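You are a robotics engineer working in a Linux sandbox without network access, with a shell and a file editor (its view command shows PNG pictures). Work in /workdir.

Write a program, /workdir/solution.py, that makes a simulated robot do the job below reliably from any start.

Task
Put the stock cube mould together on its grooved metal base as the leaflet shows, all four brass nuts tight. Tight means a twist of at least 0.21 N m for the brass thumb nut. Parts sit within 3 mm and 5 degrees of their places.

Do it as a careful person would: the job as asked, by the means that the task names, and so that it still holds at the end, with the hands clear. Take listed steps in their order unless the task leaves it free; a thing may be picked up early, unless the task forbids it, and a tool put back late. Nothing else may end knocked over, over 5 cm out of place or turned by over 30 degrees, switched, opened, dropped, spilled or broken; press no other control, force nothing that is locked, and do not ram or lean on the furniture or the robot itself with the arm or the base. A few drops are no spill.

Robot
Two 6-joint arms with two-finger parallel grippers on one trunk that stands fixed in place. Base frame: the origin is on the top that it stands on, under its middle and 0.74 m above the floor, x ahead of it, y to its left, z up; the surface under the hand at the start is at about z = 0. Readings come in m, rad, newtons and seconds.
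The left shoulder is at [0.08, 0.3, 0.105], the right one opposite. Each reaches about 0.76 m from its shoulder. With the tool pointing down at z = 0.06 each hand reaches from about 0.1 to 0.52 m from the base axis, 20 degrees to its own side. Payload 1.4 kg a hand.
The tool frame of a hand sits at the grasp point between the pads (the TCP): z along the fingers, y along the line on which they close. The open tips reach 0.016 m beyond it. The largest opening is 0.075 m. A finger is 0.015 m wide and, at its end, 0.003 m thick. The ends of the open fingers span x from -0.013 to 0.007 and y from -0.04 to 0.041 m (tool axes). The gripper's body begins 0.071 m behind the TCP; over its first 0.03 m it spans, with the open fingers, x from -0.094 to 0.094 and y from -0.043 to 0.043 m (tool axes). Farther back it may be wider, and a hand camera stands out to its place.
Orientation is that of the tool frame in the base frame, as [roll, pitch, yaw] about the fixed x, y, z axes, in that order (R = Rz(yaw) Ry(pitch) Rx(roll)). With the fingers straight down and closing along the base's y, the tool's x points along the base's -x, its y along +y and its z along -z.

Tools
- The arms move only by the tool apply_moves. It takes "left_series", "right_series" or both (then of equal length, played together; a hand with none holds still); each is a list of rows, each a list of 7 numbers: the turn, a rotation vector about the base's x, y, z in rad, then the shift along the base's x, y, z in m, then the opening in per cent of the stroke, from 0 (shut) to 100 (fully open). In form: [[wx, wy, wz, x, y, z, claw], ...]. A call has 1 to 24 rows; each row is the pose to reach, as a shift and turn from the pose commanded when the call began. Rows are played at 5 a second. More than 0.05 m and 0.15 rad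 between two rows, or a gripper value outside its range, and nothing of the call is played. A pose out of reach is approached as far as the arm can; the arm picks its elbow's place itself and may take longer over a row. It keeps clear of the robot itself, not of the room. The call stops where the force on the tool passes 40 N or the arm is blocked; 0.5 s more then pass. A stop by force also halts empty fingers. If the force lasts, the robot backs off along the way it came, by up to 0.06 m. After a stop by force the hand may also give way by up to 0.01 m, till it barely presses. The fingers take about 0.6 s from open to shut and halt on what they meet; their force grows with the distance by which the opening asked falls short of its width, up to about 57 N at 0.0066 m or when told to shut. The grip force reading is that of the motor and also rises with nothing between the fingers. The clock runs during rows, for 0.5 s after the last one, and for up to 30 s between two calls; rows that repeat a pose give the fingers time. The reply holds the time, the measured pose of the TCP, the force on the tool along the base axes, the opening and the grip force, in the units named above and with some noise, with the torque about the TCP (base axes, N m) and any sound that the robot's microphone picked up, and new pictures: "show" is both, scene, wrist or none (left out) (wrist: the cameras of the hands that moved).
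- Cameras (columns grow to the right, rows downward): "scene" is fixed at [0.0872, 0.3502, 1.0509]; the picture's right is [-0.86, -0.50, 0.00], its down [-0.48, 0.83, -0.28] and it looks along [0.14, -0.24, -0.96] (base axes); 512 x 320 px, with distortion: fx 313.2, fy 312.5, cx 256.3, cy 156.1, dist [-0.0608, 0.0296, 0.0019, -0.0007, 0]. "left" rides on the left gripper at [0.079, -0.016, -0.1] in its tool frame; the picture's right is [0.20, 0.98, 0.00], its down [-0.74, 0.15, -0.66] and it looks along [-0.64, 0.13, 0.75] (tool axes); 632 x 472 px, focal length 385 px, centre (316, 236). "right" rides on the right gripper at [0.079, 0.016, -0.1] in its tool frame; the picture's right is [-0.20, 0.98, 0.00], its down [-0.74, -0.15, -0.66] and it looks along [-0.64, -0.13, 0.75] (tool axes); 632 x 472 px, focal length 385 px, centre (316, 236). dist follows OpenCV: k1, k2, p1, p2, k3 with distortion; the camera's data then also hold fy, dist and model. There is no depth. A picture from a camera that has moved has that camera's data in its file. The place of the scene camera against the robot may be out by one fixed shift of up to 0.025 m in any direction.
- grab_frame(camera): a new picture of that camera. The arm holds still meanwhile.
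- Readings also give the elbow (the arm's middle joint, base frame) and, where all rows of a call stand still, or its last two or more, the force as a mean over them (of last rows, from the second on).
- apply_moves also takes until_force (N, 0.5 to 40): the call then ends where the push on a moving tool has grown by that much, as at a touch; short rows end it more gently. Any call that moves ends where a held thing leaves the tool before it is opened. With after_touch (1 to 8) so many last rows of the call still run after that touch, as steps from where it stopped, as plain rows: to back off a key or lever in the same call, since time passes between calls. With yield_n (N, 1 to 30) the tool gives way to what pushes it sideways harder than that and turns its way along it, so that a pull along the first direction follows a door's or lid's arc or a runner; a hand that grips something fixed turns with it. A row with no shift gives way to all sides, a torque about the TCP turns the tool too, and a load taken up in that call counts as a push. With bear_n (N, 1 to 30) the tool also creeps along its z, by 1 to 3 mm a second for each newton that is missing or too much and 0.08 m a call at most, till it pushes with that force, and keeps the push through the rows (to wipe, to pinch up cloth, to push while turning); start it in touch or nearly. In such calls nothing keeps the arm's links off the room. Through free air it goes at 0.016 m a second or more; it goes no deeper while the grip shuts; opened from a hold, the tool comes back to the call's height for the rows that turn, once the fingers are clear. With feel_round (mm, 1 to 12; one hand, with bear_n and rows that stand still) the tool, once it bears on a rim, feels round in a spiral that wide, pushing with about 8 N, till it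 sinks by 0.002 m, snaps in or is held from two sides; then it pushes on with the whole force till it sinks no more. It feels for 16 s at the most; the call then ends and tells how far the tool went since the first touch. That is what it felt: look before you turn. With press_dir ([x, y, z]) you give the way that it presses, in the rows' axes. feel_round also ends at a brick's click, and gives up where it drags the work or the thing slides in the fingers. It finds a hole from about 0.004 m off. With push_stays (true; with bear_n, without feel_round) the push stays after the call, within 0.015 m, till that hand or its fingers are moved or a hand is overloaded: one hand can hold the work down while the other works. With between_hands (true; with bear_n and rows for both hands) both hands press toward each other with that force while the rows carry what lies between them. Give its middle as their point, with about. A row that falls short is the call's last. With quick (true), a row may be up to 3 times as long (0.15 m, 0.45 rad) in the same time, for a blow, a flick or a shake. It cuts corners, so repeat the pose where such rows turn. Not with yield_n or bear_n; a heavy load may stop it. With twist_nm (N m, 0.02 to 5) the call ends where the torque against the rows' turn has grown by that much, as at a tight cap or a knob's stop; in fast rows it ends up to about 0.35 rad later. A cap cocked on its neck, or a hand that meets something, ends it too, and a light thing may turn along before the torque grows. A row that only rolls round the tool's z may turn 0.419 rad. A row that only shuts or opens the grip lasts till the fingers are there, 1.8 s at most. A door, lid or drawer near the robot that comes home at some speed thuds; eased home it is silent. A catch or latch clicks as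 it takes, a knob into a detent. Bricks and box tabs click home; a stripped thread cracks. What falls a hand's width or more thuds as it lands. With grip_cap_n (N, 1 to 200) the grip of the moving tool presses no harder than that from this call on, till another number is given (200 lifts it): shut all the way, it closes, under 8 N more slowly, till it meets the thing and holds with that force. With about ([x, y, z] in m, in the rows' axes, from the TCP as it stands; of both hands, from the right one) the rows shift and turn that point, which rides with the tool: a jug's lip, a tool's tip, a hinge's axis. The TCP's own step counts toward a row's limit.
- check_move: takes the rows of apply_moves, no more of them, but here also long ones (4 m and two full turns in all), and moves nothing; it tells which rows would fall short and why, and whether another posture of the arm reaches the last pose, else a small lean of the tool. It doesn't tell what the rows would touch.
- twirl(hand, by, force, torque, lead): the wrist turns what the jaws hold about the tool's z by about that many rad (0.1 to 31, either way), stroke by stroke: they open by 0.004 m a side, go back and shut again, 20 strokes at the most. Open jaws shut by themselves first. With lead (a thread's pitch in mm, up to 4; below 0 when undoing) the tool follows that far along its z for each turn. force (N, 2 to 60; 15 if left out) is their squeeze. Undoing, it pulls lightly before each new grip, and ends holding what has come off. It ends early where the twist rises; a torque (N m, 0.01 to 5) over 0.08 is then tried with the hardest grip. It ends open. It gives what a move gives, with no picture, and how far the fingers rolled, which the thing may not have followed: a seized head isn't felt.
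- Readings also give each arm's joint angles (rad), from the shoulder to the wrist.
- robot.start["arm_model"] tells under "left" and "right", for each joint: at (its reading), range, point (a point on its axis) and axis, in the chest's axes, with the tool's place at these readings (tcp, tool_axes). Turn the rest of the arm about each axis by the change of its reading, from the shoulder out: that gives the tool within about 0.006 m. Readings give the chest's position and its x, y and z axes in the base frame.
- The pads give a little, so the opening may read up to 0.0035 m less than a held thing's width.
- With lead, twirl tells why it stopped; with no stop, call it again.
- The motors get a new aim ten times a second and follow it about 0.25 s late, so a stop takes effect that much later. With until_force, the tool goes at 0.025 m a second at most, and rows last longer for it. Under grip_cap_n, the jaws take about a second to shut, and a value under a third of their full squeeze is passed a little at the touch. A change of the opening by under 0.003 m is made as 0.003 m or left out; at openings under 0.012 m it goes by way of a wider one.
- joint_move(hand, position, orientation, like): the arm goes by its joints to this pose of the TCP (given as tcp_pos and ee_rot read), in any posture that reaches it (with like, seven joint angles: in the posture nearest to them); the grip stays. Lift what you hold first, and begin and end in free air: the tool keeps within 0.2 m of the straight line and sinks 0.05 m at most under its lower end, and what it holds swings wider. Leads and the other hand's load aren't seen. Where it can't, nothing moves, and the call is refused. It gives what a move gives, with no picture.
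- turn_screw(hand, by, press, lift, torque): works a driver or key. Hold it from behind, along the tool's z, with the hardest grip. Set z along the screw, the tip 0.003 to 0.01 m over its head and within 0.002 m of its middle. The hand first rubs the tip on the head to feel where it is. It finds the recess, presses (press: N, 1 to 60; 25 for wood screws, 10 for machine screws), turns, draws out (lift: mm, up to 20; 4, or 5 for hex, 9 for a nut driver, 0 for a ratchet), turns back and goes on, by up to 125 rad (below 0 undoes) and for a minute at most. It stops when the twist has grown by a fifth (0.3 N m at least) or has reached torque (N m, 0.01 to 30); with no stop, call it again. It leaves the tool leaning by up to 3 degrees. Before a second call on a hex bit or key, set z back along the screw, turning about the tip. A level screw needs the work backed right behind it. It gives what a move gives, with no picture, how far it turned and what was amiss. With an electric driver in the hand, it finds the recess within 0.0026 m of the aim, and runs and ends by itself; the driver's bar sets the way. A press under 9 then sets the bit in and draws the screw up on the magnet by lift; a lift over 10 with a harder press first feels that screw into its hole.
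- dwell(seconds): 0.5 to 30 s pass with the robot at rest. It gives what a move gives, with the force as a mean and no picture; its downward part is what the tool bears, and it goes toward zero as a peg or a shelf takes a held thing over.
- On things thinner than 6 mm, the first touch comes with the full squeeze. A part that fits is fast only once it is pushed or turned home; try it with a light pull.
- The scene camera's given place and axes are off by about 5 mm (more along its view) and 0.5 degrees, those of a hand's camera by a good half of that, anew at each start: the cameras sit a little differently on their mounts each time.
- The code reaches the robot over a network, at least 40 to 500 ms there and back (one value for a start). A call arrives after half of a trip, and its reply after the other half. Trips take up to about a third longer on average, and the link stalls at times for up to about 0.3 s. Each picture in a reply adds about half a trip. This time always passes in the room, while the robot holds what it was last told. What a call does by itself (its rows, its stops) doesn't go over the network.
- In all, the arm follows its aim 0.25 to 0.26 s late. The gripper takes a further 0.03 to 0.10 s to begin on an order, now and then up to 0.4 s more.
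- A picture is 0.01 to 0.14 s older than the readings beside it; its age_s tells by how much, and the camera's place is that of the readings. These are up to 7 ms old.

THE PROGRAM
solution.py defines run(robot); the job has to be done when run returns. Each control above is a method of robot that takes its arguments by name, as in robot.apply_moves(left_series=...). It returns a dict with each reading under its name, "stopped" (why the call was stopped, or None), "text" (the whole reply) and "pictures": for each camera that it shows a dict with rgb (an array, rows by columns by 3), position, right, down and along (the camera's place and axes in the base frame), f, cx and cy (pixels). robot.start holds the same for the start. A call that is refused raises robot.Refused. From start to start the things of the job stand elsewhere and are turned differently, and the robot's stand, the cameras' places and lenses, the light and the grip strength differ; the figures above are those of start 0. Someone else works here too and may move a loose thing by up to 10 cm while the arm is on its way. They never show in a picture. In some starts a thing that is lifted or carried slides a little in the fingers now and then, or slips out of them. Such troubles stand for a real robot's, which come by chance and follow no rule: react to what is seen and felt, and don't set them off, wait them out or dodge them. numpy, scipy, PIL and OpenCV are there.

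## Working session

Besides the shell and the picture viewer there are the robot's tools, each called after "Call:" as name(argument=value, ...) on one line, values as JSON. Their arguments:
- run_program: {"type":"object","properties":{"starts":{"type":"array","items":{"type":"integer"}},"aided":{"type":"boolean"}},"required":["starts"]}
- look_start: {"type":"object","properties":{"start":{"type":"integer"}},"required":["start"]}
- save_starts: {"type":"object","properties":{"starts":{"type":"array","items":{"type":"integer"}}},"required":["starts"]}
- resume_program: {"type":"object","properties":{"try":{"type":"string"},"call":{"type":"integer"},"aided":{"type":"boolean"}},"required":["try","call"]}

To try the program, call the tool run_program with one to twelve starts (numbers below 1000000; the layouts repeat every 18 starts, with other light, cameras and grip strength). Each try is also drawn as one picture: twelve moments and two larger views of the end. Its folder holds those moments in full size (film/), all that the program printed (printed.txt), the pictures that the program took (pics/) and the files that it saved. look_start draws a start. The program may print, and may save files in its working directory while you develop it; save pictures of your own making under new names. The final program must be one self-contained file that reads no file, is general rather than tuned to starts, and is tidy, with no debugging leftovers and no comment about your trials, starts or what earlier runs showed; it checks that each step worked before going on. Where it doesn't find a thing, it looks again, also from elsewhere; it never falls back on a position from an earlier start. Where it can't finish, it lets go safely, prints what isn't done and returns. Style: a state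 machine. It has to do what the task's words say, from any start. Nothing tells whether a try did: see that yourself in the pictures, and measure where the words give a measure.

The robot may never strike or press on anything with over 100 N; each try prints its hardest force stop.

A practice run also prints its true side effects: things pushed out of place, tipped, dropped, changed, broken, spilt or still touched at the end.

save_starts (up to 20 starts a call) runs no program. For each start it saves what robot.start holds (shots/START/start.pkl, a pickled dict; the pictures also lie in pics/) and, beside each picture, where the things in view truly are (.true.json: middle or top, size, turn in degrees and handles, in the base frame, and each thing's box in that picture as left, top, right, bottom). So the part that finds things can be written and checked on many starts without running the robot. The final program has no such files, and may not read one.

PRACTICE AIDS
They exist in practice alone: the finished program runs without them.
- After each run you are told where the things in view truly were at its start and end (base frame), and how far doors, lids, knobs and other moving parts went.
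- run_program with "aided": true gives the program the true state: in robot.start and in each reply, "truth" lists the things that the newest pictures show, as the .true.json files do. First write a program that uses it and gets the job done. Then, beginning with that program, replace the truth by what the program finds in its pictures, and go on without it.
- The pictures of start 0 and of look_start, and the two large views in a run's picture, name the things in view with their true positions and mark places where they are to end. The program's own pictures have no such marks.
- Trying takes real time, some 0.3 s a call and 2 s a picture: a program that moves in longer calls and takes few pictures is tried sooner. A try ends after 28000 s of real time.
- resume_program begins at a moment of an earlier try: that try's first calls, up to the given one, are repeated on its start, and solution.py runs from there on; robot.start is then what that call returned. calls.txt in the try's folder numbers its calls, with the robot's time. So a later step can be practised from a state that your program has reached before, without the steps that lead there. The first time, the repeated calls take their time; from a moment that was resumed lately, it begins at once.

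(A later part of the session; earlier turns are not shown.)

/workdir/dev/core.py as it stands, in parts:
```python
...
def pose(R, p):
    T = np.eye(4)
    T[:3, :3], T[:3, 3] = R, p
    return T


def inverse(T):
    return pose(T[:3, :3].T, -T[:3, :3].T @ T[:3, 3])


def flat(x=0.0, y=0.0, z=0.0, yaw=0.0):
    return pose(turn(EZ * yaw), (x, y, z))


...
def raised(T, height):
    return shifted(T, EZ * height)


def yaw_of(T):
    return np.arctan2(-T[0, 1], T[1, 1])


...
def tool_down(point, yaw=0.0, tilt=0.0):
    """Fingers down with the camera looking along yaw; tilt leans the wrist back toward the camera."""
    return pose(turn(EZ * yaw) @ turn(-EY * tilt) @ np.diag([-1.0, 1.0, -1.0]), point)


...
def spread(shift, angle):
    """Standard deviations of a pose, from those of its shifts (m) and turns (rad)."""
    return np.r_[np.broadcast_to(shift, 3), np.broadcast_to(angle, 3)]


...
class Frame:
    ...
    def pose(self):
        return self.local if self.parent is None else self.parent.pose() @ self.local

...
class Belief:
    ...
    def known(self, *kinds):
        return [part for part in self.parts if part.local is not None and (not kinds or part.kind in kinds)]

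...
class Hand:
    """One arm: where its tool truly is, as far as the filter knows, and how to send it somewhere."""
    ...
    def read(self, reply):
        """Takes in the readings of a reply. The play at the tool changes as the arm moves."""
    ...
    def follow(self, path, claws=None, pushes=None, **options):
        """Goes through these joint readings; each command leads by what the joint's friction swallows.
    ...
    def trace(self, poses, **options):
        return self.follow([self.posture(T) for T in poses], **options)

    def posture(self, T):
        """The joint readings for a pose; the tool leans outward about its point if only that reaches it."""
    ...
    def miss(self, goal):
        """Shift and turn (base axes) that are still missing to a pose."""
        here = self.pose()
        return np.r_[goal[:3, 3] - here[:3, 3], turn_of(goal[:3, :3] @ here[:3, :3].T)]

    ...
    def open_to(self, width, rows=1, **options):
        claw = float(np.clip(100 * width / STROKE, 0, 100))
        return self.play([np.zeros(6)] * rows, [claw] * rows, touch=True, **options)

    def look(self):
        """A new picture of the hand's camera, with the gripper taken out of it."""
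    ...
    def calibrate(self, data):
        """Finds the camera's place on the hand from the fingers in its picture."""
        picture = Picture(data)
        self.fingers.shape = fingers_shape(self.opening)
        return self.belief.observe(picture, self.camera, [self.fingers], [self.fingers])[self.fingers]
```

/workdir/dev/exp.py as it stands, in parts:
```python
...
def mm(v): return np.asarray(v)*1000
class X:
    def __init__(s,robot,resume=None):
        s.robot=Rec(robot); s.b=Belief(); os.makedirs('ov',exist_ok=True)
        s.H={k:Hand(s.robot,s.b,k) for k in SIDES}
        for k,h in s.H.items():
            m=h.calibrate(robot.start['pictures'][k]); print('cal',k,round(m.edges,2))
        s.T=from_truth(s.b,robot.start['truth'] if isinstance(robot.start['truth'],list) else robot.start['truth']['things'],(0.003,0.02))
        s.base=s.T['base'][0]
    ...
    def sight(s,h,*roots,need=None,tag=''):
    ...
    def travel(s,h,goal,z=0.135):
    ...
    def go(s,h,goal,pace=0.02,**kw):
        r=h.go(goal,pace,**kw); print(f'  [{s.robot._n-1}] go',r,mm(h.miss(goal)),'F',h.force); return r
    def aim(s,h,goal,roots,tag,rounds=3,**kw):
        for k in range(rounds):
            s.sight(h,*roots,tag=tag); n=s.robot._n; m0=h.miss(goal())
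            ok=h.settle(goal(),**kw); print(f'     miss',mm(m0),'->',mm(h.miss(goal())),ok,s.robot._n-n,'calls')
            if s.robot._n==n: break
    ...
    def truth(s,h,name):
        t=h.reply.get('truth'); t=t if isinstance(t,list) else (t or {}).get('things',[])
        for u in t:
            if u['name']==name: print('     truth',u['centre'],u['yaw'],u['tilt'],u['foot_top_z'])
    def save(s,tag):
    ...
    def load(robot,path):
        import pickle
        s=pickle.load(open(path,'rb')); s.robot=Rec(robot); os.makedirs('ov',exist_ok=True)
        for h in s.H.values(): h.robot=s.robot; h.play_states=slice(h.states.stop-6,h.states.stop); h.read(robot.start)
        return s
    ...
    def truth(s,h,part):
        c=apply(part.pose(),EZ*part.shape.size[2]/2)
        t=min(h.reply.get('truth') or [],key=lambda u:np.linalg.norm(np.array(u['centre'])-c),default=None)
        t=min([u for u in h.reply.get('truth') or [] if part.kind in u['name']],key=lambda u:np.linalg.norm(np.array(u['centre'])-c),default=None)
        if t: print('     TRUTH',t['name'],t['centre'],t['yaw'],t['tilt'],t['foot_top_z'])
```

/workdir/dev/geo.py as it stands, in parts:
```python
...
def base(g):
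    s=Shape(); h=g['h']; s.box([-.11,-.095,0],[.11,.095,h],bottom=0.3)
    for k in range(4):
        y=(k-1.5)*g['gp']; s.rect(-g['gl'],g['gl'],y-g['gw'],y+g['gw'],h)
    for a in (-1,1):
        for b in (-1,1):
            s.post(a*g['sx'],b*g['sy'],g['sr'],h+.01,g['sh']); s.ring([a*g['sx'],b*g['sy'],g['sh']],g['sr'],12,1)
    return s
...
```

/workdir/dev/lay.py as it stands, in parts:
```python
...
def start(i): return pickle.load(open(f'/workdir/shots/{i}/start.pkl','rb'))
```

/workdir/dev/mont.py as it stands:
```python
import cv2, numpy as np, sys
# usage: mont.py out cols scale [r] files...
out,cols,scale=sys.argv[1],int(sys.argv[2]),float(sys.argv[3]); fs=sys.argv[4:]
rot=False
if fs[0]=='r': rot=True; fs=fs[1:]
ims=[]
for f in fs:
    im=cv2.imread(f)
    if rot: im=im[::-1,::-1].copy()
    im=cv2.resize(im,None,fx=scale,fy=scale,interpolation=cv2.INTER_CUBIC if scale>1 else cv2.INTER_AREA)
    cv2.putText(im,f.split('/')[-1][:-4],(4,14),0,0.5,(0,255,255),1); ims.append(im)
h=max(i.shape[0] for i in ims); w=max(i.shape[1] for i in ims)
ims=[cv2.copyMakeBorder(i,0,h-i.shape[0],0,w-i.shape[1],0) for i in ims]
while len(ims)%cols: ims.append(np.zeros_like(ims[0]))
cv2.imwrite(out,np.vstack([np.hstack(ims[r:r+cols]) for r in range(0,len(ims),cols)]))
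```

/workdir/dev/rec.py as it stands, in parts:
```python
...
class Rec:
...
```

Call:
resume_program(try="010_start0", call=322, aided=true)

```text
start 0: the program ran to its end; ended at 470 s after 34 calls; force stops 0; side effects: cm nut0 is still touched; picture: runs/011_start0/film.png
truly, at the start (base frame, m): mould base middle [0.371, 0.114, 0.039], turned -95.0 degrees; long slat middle [0.19, 0.41, 0.025], turned -126.0 degrees; long slat middle [0.214, 0.392, 0.025], turned -126.0 degrees; long slat middle [0.238, 0.375, 0.025], turned -126.0 degrees; long slat middle [0.263, 0.357, 0.025], turned -126.0 degrees; cross slat middle [0.451, 0.484, 0.021], turned 2.0 degrees; cross slat middle [0.452, 0.452, 0.021], turned 2.0 degrees; cross slat middle [0.454, 0.421, 0.021], turned 2.0 degrees; cross slat middle [0.455, 0.389, 0.021], turned 2.0 degrees; cross slat middle [0.456, 0.357, 0.021], turned 2.0 degrees; cross slat middle [0.457, 0.325, 0.021], turned 2.0 degrees; mould lid middle [0.409, -0.16, 0.018], turned -89.0 degrees; clamp bar middle [0.272, -0.346, 0.006], turned -10.0 degrees; clamp bar middle [0.157, -0.202, 0.006], turned -84.0 degrees; brass thumb nut middle [0.508, 0.071, 0.008], turned -82.0 degrees; brass thumb nut middle [0.281, -0.148, 0.008], turned -86.0 degrees
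truly, at the end (base frame, m): mould base middle [0.371, 0.114, 0.039], turned -95.0 degrees; cross slat middle [0.364, 0.039, 0.034], turned -5.0 degrees; cross slat middle [0.367, 0.068, 0.034], turned -5.0 degrees; cross slat middle [0.37, 0.099, 0.034], turned -5.0 degrees; mould lid middle [0.372, 0.117, 0.062], turned -95.0 degrees; clamp bar middle [0.272, -0.346, 0.006], turned -10.0 degrees; clamp bar middle [0.365, 0.055, 0.066], turned 175.0 degrees; brass thumb nut middle [0.286, 0.061, 0.081], turned -134.0 degrees; brass thumb nut middle [0.281, -0.148, 0.008], turned -86.0 degrees; brass thumb nut middle [0.226, 0.021, 0.008], turned 176.0 degrees; handle post middle [0.193, -0.59, 0.056], turned -90.0 degrees; thumb knob middle [0.133, -0.59, 0.023], turned -90.0 degrees; peg board middle [0.163, -0.59, 0.015], turned -90.0 degrees; pepper shaker middle [0.196, -0.672, 0.038], turned -90.0 degrees; sesame oil cruet middle [0.123, -0.672, 0.044], turned -90.0 degrees; cruet stand middle [0.318, -0.71, 0.063], turned -90.0 degrees
.94 n53:0.74 F [0.9 0.2 1.5] op 26.7
     rel 0.001 [ 0.8  0.1  1.  -2.7 -3.1  4.8]
     TRUTH brass thumb nut [0.289, 0.061, 0.086] -67.0 1 [0.078, 0.095]
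  [26]  look b167:0.76 l121:0.45 b145:0.54 l2:0.97 l0:0.00 l0:0.00 l0:0.00 c13:0.89 c19:0.91 c19:0.88 c19:0.83 c1:0.15 c10:0.84 n53:0.76 F [ 0.9 -1.1  3.9] op 26.7
     rel -0.003 [ 0.8 -0.1  1.  -0.9 -4.1  2.1]
     TRUTH brass thumb nut [0.289, 0.061, 0.086] -67.0 1 [0.078, 0.095]
  [28]  look b166:0.76 l123:0.45 b141:0.59 l2:0.94 l0:0.00 l0:0.00 l0:0.00 c13:0.93 c19:0.93 c19:0.88 c19:0.84 c3:0.11 c7:0.97 n53:0.77 F [ 0.4 -0.7  7.6] op 26.7
     rel -0.006 [ 0.8 -0.1  1.  -1.1 -4.9 -0.1]
     TRUTH brass thumb nut [0.289, 0.061, 0.086] -67.0 1 [0.078, 0.095]
  [30]  look b99:0.70 l114:0.45 b62:0.46 l0:0.00 l0:0.00 l0:0.00 l0:0.00 c0:0.00 c19:0.85 c19:0.84 c14:0.84 c19:0.68 c0:0.00 n53:0.71 F [-1.  -0.2  2.3] op 26.7
     rel 0.4 [   0.1   -0.9    1.1   -8.   -13.  -392.8]
     TRUTH brass thumb nut [0.288, 0.059, 0.086] -90.0 1 [0.078, 0.095]
[110.  90.  30.]
  [32]  look b78:0.55 l70:0.46 b165:0.76 l0:0.00 l0:0.00 l0:0.00 l0:0.00 c0:0.00 c0:0.00 c14:0.78 c18:0.65 c18:0.73 c0:0.00 n53:0.57 F [-1.4  1.6  3.8] op 26.7
     rel 0.8 [  -0.8   -0.9   -0.9   -7.6   -5.4 -787.8]
     TRUTH brass thumb nut [0.286, 0.059, 0.086] -113.0 1 [0.078, 0.095]
[90. 70. 40.]
  [34]  look b55:0.59 l60:0.69 b151:0.68 l0:0.00 l0:0.00 l0:0.00 l0:0.00 c0:0.00 c0:0.00 c0:0.00 c15:0.62 c15:0.79 c7:0.86 n54:0.72 F [-1.7  2.6  2. ] op 26.5
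     rel 1.2 [    0.1     0.9    -7.9    -3.1     2.4 -1192.2]
     TRUTH brass thumb nut [0.286, 0.061, 0.081] -134.0 0 [0.073, 0.089]
[-40. -20.  70.]
clock: 469.5
left_tcp_pos: [0.2849, 0.0606, 0.097]
left_ee_rot: [-3.126, 0.281, 1.771]
left_force: [-1.7, 2.6, 2.0]
left_mean force: [-0.73, 1.28, 1.96]
left_ft_torque: [-0.04, -0.02, 0.07]
left_opening: 0.0265
left_grasp_force: 57.0
left_joint angles: [0.803, 0.147, 0.0, 1.765, 1.0, 1.408, -0.55]
left_elbow: [0.101, 0.258, 0.366]
right_tcp_pos: [0.1991, -0.4184, 0.1424]
right_ee_rot: [-3.13, -0.045, 2.574]
right_force: [0.9, -0.5, 1.9]
right_mean force: [1.93, -0.44, 0.84]
right_ft_torque: [-0.05, 0.05, 0.0]
right_opening: 0.036
right_grasp_force: 0.0
right_joint angles: [-0.665, -0.133, 0.0, 1.89, 1.429, 1.587, -0.099]
right_elbow: [0.0479, -0.291, 0.3672]
left joints allow a turn about the tool's z of: [1.396, -2.793]
chest position: [0.0001, -0.0, 0.105]
chest axes: [[1.0, 0.0, 0.0], [0.0, 1.0, 0.0], [0.0, 0.0, 1.0]]
SAVED nut at call 34
```

```bash
cd /workdir; cat runs/011_start0/printed.txt | head -60; ls runs/011_start0/ov; cd runs/011_start0/ov; python3 ../../../dev/mont.py /workdir/dev/a.png 2 0.9 $(ls | tail -8 | sed -n '1p;2p;5p;8p')
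```

```text
  [1] travel None [-2.5  2.5 -2.8 17.2  8.3  0.7] room 0.1
[array([508.,  71.,   0.]), array([ 281., -148.,    0.])] [[-2583.1  3019.4]
 [-1535.9  2059.5]
 [   34.9  3054.3]
 [-1535.9  1535.9]
 [   34.9  3106.7]
 [-2059.5  2059.5]]
0 -1.1188177813345024
3.141592653589793 0.232962019928758
  [3] travel None [  0.5  -0.6   6.    4.3 -14.9   2. ] room 0.09
  [4]  look n85:0.73 F [-3.   2.4 -0.4] op 40.0
  [5] go None [ 0.3  0.9 -0.7 -1.3 -5.1 -0. ] F [ 6.8 -2.9  1.1]
  [6] pre look n85:0.69 F [ 4.6 -2.1  0.4] op 40.0
     miss [ 1.1  0.5  0.6 -2.1 -6.5 -0.4] -> [ 1.1  0.5  0.6 -2.1 -6.5 -0.4] 0 0 calls
  [7] go None [ 0.4  0.5 -0.7  0.4 -0.6  1.4] F [ 0.3  0.6 -0.5]
  [8] at look n85:0.71 F [ 3.  -1.5  0.5] op 40.0
     miss [-1.6  0.5  0.6 -0.7 -2.7  1.5] -> [ 0.  -0.2 -0.3 -0.4 -1.9  1.7] 1 1 calls
  [10] at look n85:0.68 F [ 4.2 -2.1  0.5] op 40.0
     miss [ 0.  -0.2 -0.2 -0.8 -2.3  1.7] -> [ 0.  -0.2 -0.2 -0.8 -2.3  1.7] 0 0 calls
  shut 0.0267 57.8 [ 2.7 -1.8  0.2]
  [12] go None [ 0.   0.7 -1.7  4.9 12.1 -0.3] F [-7.1  4.2 -2.2]
  [13] held look n54:0.73 F [-4.2  2.  -1.8] op 26.7
  held [-0.2 -0.2  0.5 -5.1 -2.8 -0.2] [ 0.6  0.5  0.5 22.3 11.4 30. ]
[286.3  61.4  78. ]
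  [14] travel None [ 0.8  0.1 -1.8 -5.2 -2.8  3.5] room 0.49
  [15]  look b204:0.71 l134:0.47 b136:0.57 l2:0.94 l0:0.00 l0:0.00 l0:0.00 c13:0.84 c19:0.93 c19:0.89 c19:0.86 c4:0.12 c8:0.96 n53:0.75 F [ 1.4 -1.9  0.4] op 26.7
  [16] go None [-1.8  0.8  0.3  1.  -4.5  0.2] F [-0.2 -0.8  1.4]
  [17] hover look b178:0.74 l126:0.46 b142:0.58 l2:0.95 l0:0.00 l0:0.00 l0:0.00 c19:0.90 c19:0.93 c19:0.88 c19:0.89 c3:0.11 c8:0.95 n53:0.73 F [-1.   0.   0.8] op 26.7
     miss [-1.1  1.1 -0.3  2.1 -3.1 -0.4] -> [ 0.2 -0.7  0.9  4.5 -4.7  0.5] 3 3 calls
  [21] hover look b172:0.73 l123:0.45 b139:0.57 l2:0.98 l0:0.00 l0:0.00 l0:0.00 c13:0.92 c19:0.92 c19:0.89 c19:0.86 c4:0.18 c7:0.98 n53:0.77 F [ 1.4 -1.6 -0.9] op 26.7
     miss [ 1.4 -0.9  1.2  4.  -4.8  1.3] -> [ 0.3 -0.1 -0.3  7.7 -1.4  1.2] 1 1 calls
SAVED hover at call 22
  [24]  look b166:0.78 l123:0.45 b141:0.57 l2:0.99 l0:0.00 l0:0.00 l0:0.00 c19:0.82 c19:0.93 c19:0.87 c19:0.84 c3:0.16 c7:0.94 n53:0.74 F [0.9 0.2 1.5] op 26.7
     rel 0.001 [ 0.8  0.1  1.  -2.7 -3.1  4.8]
     TRUTH brass thumb nut [0.289, 0.061, 0.086] -67.0 1 [0.078, 0.095]
  [26]  look b167:0.76 l121:0.45 b145:0.54 l2:0.97 l0:0.00 l0:0.00 l0:0.00 c13:0.89 c19:0.91 c19:0.88 c19:0.83 c1:0.15 c10:0.84 n53:0.76 F [ 0.9 -1.1  3.9] op 26.7
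     rel -0.003 [ 0.8 -0.1  1.  -0.9 -4.1  2.1]
     TRUTH brass thumb nut [0.289, 0.061, 0.086] -67.0 1 [0.078, 0.095]
  [28]  look b166:0.76 l123:0.45 b141:0.59 l2:0.94 l0:0.00 l0:0.00 l0:0.00 c13:0.93 c19:0.93 c19:0.88 c19:0.84 c3:0.11 c7:0.97 n53:0.77 F [ 0.4 -0.7  7.6] op 26.7
     rel -0.006 [ 0.8 -0.1  1.  -1.1 -4.9 -0.1]
     TRUTH brass thumb nut [0.289, 0.061, 0.086] -67.0 1 [0.078, 0.095]
  [30]  look b99:0.70 l114:0.45 b62:0.46 l0:0.00 l0:0.00 l0:0.00 l0:0.00 c0:0.00 c19:0.85 c19:0.84 c14:0.84 c19:0.68 c0:0.00 n53:0.71 F [-1.  -0.2  2.3] op 26.7
     rel 0.4 [   0.1   -0.9    1.1   -8.   -13.  -392.8]
     TRUTH brass thumb nut [0.288, 0.059, 0.086] -90.0 1 [0.078, 0.095]
[110.  90.  30.]
  [32]  look b78:0.55 l70:0.46 b165:0.76 l0:0.00 l0:0.00 l0:0.00 l0:0.00 c0:0.00 c0:0.00 c14:0.78 c18:0.65 c18:0.73 c0:0.00 n53:0.57 F [-1.4  1.6  3.8] op 26.7
     rel 0.8 [  -0.8   -0.9   -0.9   -7.6   -5.4 -787.8]
     TRUTH brass thumb nut [0.286, 0.059, 0.086] -113.0 1 [0.078, 0.095]
[90. 70. 40.]
  [34]  look b55:0.59 l60:0.69 b151:0.68 l0:0.00 l0:0.00 l0:0.00 l0:0.00 c0:0.00 c0:0.00 c0:0.00 c15:0.62 c15:0.79 c7:0.86 n54:0.72 F [-1.7  2.6  2. ] op 26.5
     rel 1.2 [    0.1     0.9    -7.9    -3.1     2.4 -1192.2]
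     TRUTH brass thumb nut [0.286, 0.061, 0.081] -134.0 0 [0.073, 0.089]
[-40. -20.  70.]
clock: 469.5
left_tcp_pos: [0.2849, 0.0606, 0.097]
left_ee_rot: [-3.126, 0.281, 1.771]
left_force: [-1.7, 2.6, 2.0]
left_mean force: [-0.73, 1.28, 1.96]
left_ft_torque: [-0.04, -0.02, 0.07]
left_opening: 0.0265
0004.jpg
0006.jpg
0008.jpg
0010.jpg
0013.jpg
0015.jpg
0017.jpg
0021.jpg
0024.jpg
0026.jpg
0028.jpg
0030.jpg
0032.jpg
0034.jpg
```

View /workdir/dev/a.png

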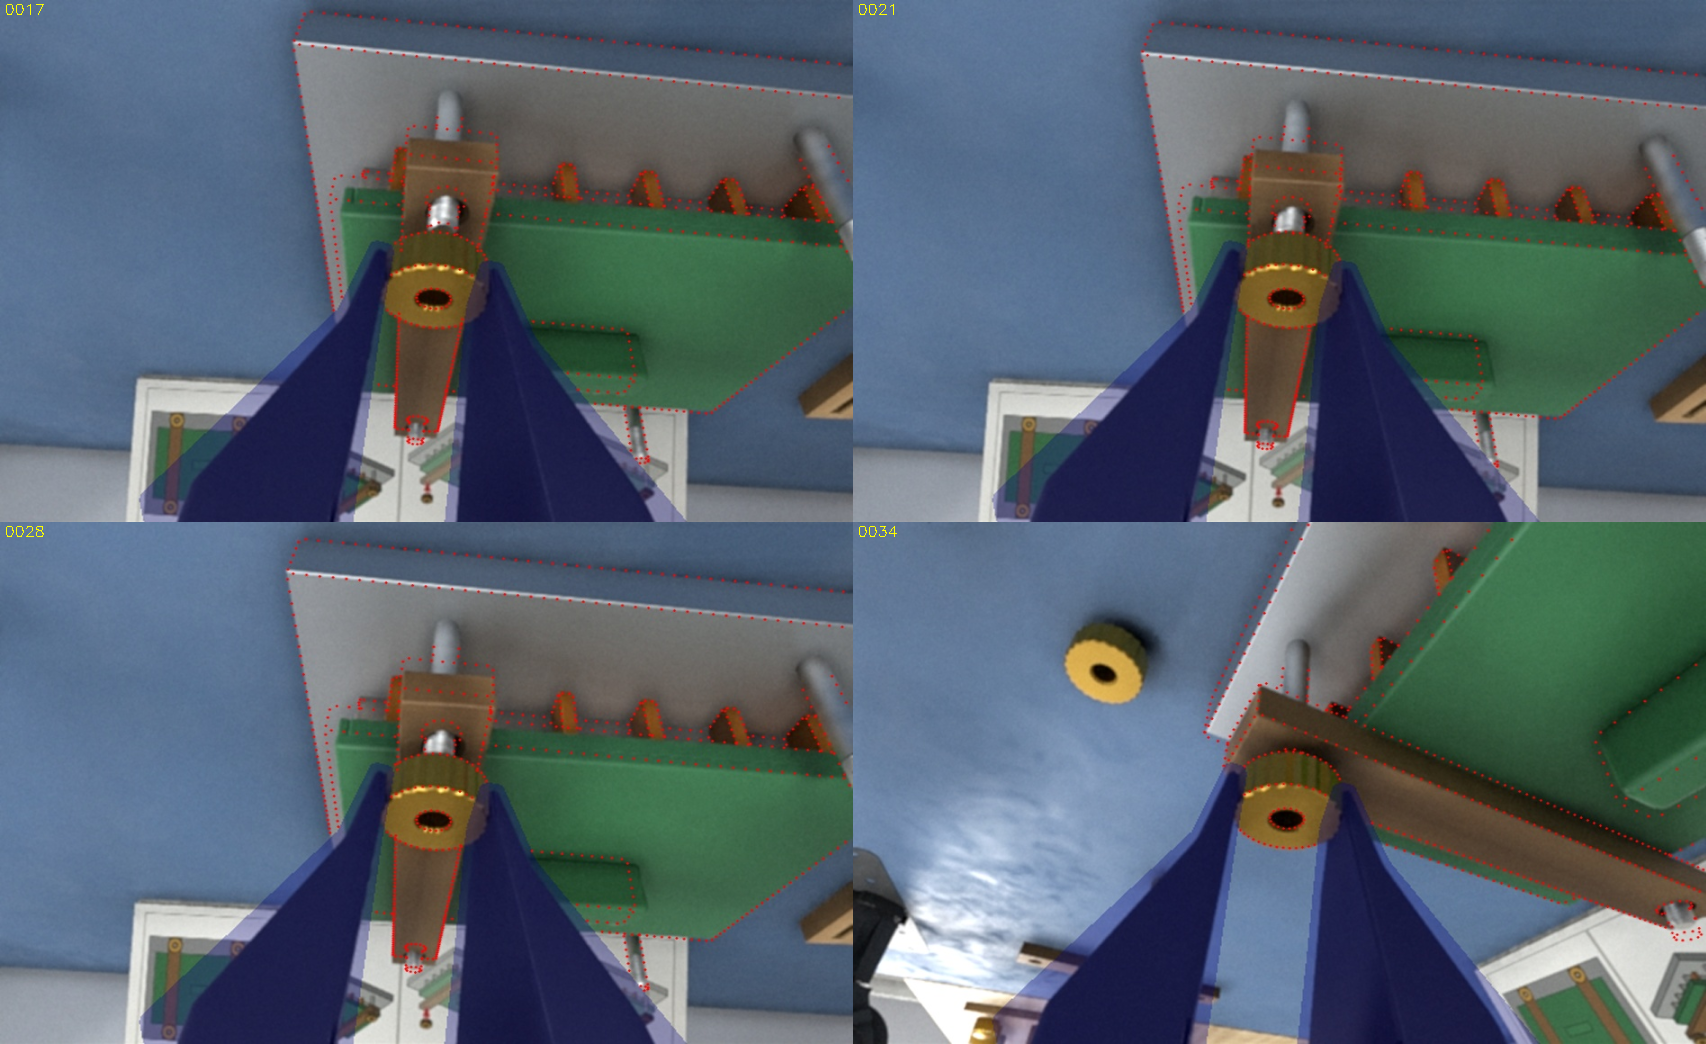

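```bash
cd /workdir; cat > solution.py <<'E'
import sys; sys.path.insert(0,'/workdir/dev')
from exp import *
def run(robot):
    x=X.load(robot,'/workdir/runs/011_start0/state_hover.pkl'); base=x.base
    h=x.H['left']; nut=h.held
    for p in x.b.known('lid','bar'):
        if p.parent is base: p.seat=None; p.put(base,raised(p.local,0.003),spread(0.003,0.03))
    S=base.pose()@flat(-STUD_X,-STUD_Y,STUD_TOP); d=S[:2,3]-h.chain.foot[:2]; print(S[:3,3]*1000)
    seat=flat(-STUD_X,-STUD_Y,STUD_TOP,np.arctan2(d[1],d[0])-yaw_of(base.pose())+0.6)
    goal=lambda dz,yaw=0:base.pose()@seat@flat(0,0,dz,yaw)@inverse(nut.local)
    x.travel(h,goal(0.015),0.125); x.sight(h,base,nut)
    x.go(h,goal(0.005)); x.aim(h,lambda:goal(0.005),[base,nut],'hover',side=0.0008,rounds=2)
    x.save('hover')
    for z in (0.001,-0.003,-0.008,-0.013):
        h.go(goal(z),0.004,touch=True); x.sight(h,base,nut); x.rel(nut,seat,f'{z}'); x.truth(h,nut)
    for a in (0.4,0.8,1.2):
        h.trace([goal(-0.012,-a+0.4-k*0.1) for k in range(1,5)],touch=True); x.sight(h,base,nut); x.rel(nut,seat,f'{a}'); x.truth(h,nut); print(h.torque*1000)
    h.follow([h.q],touch=True); h.open_to(0.04,2)
    rel=inverse(base.pose())@nut.pose(); nut.put(base,flat(*seat[:2,3],rel[2,3],yaw_of(seat)-0.6),spread((.0004,.0004,.003),.01)); h.held=None
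    x.go(h,raised(h.pose(),0.01)); x.sight(h,base); x.rel(nut,seat); x.truth(h,nut)
    at=lambda:nut.pose()@tool_down((0,0,0.021))
    x.go(h,at()); x.aim(h,at,[base],'at',side=0.001,rounds=2); x.truth(h,nut)
    x.save('nut')
    for k in range(3):
        r=x.robot.twirl(hand='left',by=3.14,force=15,torque=0.3,lead=1.25); h.read(r); print(r['text'][:400]); print({k:v for k,v in r.items() if k not in('truth','text','pictures') and not k.startswith(('right','left','chest'))})
        h.command=h.q.copy(); h.claw=h.opening/STROKE*100
        x.sight(h,base); x.truth(h,nut)
E
```

```text
(no output)
```

Call:
resume_program(try="011_start0", call=344, aided=true)

```text
start 0: the program ran to its end; ended at 668 s after 35 calls; force stops 0; side effects: cm lid is still touched; picture: runs/012_start0/film.png
truly, at the start (base frame, m): mould base middle [0.371, 0.114, 0.039], turned -95.0 degrees; long slat middle [0.19, 0.41, 0.025], turned -126.0 degrees; long slat middle [0.214, 0.392, 0.025], turned -126.0 degrees; long slat middle [0.238, 0.375, 0.025], turned -126.0 degrees; long slat middle [0.263, 0.357, 0.025], turned -126.0 degrees; cross slat middle [0.451, 0.484, 0.021], turned 2.0 degrees; cross slat middle [0.452, 0.452, 0.021], turned 2.0 degrees; cross slat middle [0.454, 0.421, 0.021], turned 2.0 degrees; cross slat middle [0.455, 0.389, 0.021], turned 2.0 degrees; cross slat middle [0.456, 0.357, 0.021], turned 2.0 degrees; cross slat middle [0.457, 0.325, 0.021], turned 2.0 degrees; mould lid middle [0.409, -0.16, 0.018], turned -89.0 degrees; clamp bar middle [0.272, -0.346, 0.006], turned -10.0 degrees; clamp bar middle [0.157, -0.202, 0.006], turned -84.0 degrees; brass thumb nut middle [0.508, 0.071, 0.008], turned -82.0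 degrees; brass thumb nut middle [0.281, -0.148, 0.008], turned -86.0 degrees
truly, at the end (base frame, m): mould base middle [0.371, 0.114, 0.039], turned -95.0 degrees; mould lid middle [0.373, 0.113, 0.059], turned -95.0 degrees; clamp bar middle [0.272, -0.346, 0.006], turned -10.0 degrees; clamp bar middle [0.366, 0.055, 0.06], turned 175.0 degrees; brass thumb nut middle [0.296, 0.181, 0.08], turned 40.0 degrees; brass thumb nut middle [0.281, -0.148, 0.008], turned -86.0 degrees; brass thumb nut middle [0.169, 0.068, 0.008], turned -43.0 degrees; brass thumb nut middle [0.226, 0.021, 0.008], turned 176.0 degrees; handle post middle [0.193, -0.59, 0.056], turned -90.0 degrees; thumb knob middle [0.133, -0.59, 0.023], turned -90.0 degrees; peg board middle [0.163, -0.59, 0.015], turned -90.0 degrees; slat holder middle [0.226, 0.384, 0.008], turned -126.0 degrees; pepper shaker middle [0.196, -0.672, 0.038], turned -90.0 degrees; sesame oil cruet middle [0.123, -0.672, 0.044], turned -90.0 degrees; slat holder middle [0.454, 0.404, 0.008], turned 2.0 degrees; cruet stand middle [0.318, -0.71, 0.063], turned -90.0 degrees
.80 n84:0.82 l0:0.00 l0:0.00 l0:0.00 l0:0.00 c13:0.71 c12:0.54 c16:0.66 c19:0.58 c21:0.65 c13:0.51 F [ 2.1 -0.7  0.1] op 39.5
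     miss [ 0.1 -0.2 -1.   2.6  0.3 -1.3] -> [ 0.1 -0.2 -1.   2.6  0.3 -1.3] 0 0 calls
     TRUTH brass thumb nut [0.296, 0.181, 0.081] -114.0 0 [0.073, 0.089]
SAVED nut at call 29
clock: 553.2
left_tcp_pos: [0.2956, 0.1834, 0.0901]
left_ee_rot: [-3.14, -0.011, 1.375]
left_force: [-0.4, 0.4, 0.0]
left_mean force: [1.1, -0.53, 0.63]
left_ft_torque: [0.06, 0.03, 0.02]
left_opening: 0.0747
left_grasp_force: 0.1
left_joint angles: [0.62, 0.037, 0.0, 1.93, 1.182, 1.581, -1.148]
left_elbow: [0.084, 0.283, 0.3689]
right_tcp_pos: [0.199, -0.4182, 0.1423]
right_ee_rot: [-3.129, -0.04
{'stopped': None, 'clock': 553.2, 'fingers rolled': 3.142, 'strokes': 4}
  [31]  look b142:0.85 l103:0.62 b63:0.64 n84:0.69 l2:0.19 l2:0.05 l0:0.00 l0:0.00 c0:0.00 c0:0.00 c0:0.00 c0:0.00 c1:1.00 c2:1.00 F [1.6 0.4 0. ] op 74.7
     TRUTH brass thumb nut [0.296, 0.181, 0.081] 70.0 0 [0.073, 0.089]
clock: 630.0
left_tcp_pos: [0.2943, 0.1813, 0.0722]
left_ee_rot: [3.134, -0.01, 0.468]
left_force: [0.9, -0.4, 0.7]
left_mean force: [1.04, -0.32, 0.83]
left_ft_torque: [-0.01, 0.0, 0.02]
left_opening: 0.075
left_grasp_force: 0.1
left_joint angles: [0.621, -0.112, 0.0, 2.145, 1.098, 1.576, -2.053]
left_elbow: [0.0521, 0.3058, 0.3671]
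right_tcp_pos: [0.199, -0.4182, 0.1423]
right_ee_rot: [-3.129, -
{'stopped': None, 'clock': 630.0, 'fingers rolled': 0.576, 'strokes': 4}
  [33]  look b58:0.88 l53:0.26 b26:0.33 n84:0.72 l0:0.00 l0:0.00 l0:0.00 l0:0.00 c0:0.00 c0:0.00 c0:0.00 c0:0.00 c0:0.00 c0:0.00 F [ 1.7 -0.5  0.2] op 75.0
     TRUTH brass thumb nut [0.296, 0.181, 0.08] 40.0 0 [0.072, 0.088]
clock: 667.0
left_tcp_pos: [0.2889, 0.18, 0.0719]
left_ee_rot: [-3.126, 0.002, 0.454]
left_force: [-0.5, -0.3, 1.0]
left_ft_torque: [0.04, 0.01, 0.01]
left_opening: 0.075
left_grasp_force: 0.1
left_joint angles: [0.637, -0.105, 0.0, 2.136, 1.124, 1.576, -2.051]
left_elbow: [0.0541, 0.3049, 0.3681]
right_tcp_pos: [0.1988, -0.4184, 0.1424]
right_ee_rot: [-3.128, -0.047, 2.576]
right_force: [-0.5, -0
{'stopped': 'the force on the tool changed by as much as was asked; the commanded pose is now the measured one', 'clock': 667.0, 'fingers rolled': 0.0, 'strokes': 0}
  [35]  look b59:0.92 l52:0.30 b25:0.26 n84:0.70 l0:0.00 l0:0.00 l0:0.00 l0:0.00 c0:0.00 c0:0.00 c0:0.00 c0:0.00 c0:0.00 c0:0.00 F [-0.8  0.   0.4] op 75.0
     TRUTH brass thumb nut [0.296, 0.181, 0.08] 40.0 0 [0.072, 0.088]
```

```bash
cd /workdir; cut -c1-330 runs/012_start0/printed.txt | grep -v "^left_\|^right_\|look"; tail -5 runs/012_start0/calls.txt
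```

```text
[296. 181.  78.]
  [1] travel None [-0.6 -0.8 -2.1  0.  10.1  1. ] room 0.48
  [3] go None [-0.4 -0.6  3.3 -6.7 -7.3 -8.5] F [0.2 0.  1.1]
     miss [-0.5 -0.6  2.9 -6.6 -4.6 -8.4] -> [ 0.  -0.5 -1.   3.6 11.6 -2.1] 1 1 calls
     miss [-0.2 -0.7 -0.8  3.1 12.6 -2.8] -> [-0.2 -0.7 -0.8  3.1 12.6 -2.8] 0 0 calls
SAVED hover at call 6
     rel 0.001 [-0.9 -0.2 -2.   6.3 15.4 -0.8]
     TRUTH brass thumb nut [0.296, 0.18, 0.083] -48.0 2 [0.075, 0.092]
     rel -0.003 [-1.1 -0.2 -3.8  4.8 -9.4 -2.9]
     TRUTH brass thumb nut [0.296, 0.181, 0.081] -47.0 0 [0.073, 0.089]
     rel -0.008 [-1.  -0.2 -3.8  0.7 -8.9 -8.7]
     TRUTH brass thumb nut [0.296, 0.181, 0.081] -48.0 0 [0.073, 0.089]
     rel -0.013 [ -0.9  -0.2  -3.9   0.8 -12.5  -9. ]
     TRUTH brass thumb nut [0.296, 0.181, 0.081] -48.0 0 [0.073, 0.089]
     rel 0.4 [  -0.7    0.2   -4.2   -3.7   -9.7 -401.2]
     TRUTH brass thumb nut [0.296, 0.181, 0.081] -69.0 0 [0.073, 0.089]
[340.  40.  20.]
     rel 0.8 [  -0.7    0.7   -4.1   -3.7   -7.4 -798.2]
     TRUTH brass thumb nut [0.296, 0.181, 0.081] -92.0 0 [0.073, 0.089]
[ 80. -10.  70.]
     rel 1.2 [   -0.4     1.     -4.2     2.     -2.9 -1194.1]
     TRUTH brass thumb nut [0.296, 0.181, 0.081] -114.0 0 [0.073, 0.089]
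[-10. -60.   0.]
  [23] go None [-0.6  0.8  0.1  2.  -1.2  3.8] F [-0.5 -0.1 -1.1]
     rel  [  -0.     0.    -4.5    0.3   -1.  -600. ]
     TRUTH brass thumb nut [0.296, 0.181, 0.081] -114.0 0 [0.073, 0.089]
  [25] go None [-1.  -0.2  2.5 -1.5 -6.1 10.5] F [-3.   1.  -1.8]
     miss [-1.8  0.9  2.2 -1.4 -8.5  8.2] -> [ 0.5 -0.4 -1.3  2.9  1.  -1.8] 2 2 calls
     miss [ 0.1 -0.2 -1.   2.6  0.3 -1.3] -> [ 0.1 -0.2 -1.   2.6  0.3 -1.3] 0 0 calls
     TRUTH brass thumb nut [0.296, 0.181, 0.081] -114.0 0 [0.073, 0.089]
SAVED nut at call 29
clock: 553.2
{'stopped': None, 'clock': 553.2, 'fingers rolled': 3.142, 'strokes': 4}
     TRUTH brass thumb nut [0.296, 0.181, 0.081] 70.0 0 [0.073, 0.089]
clock: 630.0
{'stopped': None, 'clock': 630.0, 'fingers rolled': 0.576, 'strokes': 4}
     TRUTH brass thumb nut [0.296, 0.181, 0.08] 40.0 0 [0.072, 0.088]
clock: 667.0
{'stopped': 'the force on the tool changed by as much as was asked; the commanded pose is now the measured one', 'clock': 667.0, 'fingers rolled': 0.0, 'strokes': 0}
     TRUTH brass thumb nut [0.296, 0.181, 0.08] 40.0 0 [0.072, 0.088]
375 554.0 s apply_moves
376 630.0 s twirl
377 630.8 s apply_moves
378 667.0 s twirl
379 667.8 s apply_moves
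```

```bash
cd /workdir; cat > solution.py <<'E'
import sys; sys.path.insert(0,'/workdir/dev')
from exp import *
def run(robot):
    r=Rec(robot); b=Belief(); H={k:Hand(r,b,k) for k in SIDES}
    for k,h in H.items(): print('cal',k,round(h.calibrate(robot.start['pictures'][k]).edges,2))
    for k,h in H.items():
        def stance(a,rad=0.135): 
            a=a*h.outward; return tool_down(h.chain.foot+(rad*np.cos(a),rad*np.sin(a),0.155),a)
        for i,a in enumerate((-1.3,-0.87,-0.43,0.0,0.43,0.87)):
            if i==0: h.go(raised(h.pose(),0.02)); h.follow([h.posture(stance(0))])
            h.follow([h.posture(stance(a))]); h.look(); print(k,a,mm(h.miss(stance(a))),h.q*1000)
    r.grab_frame(camera='scene')
E
```

```text
(no output)
```

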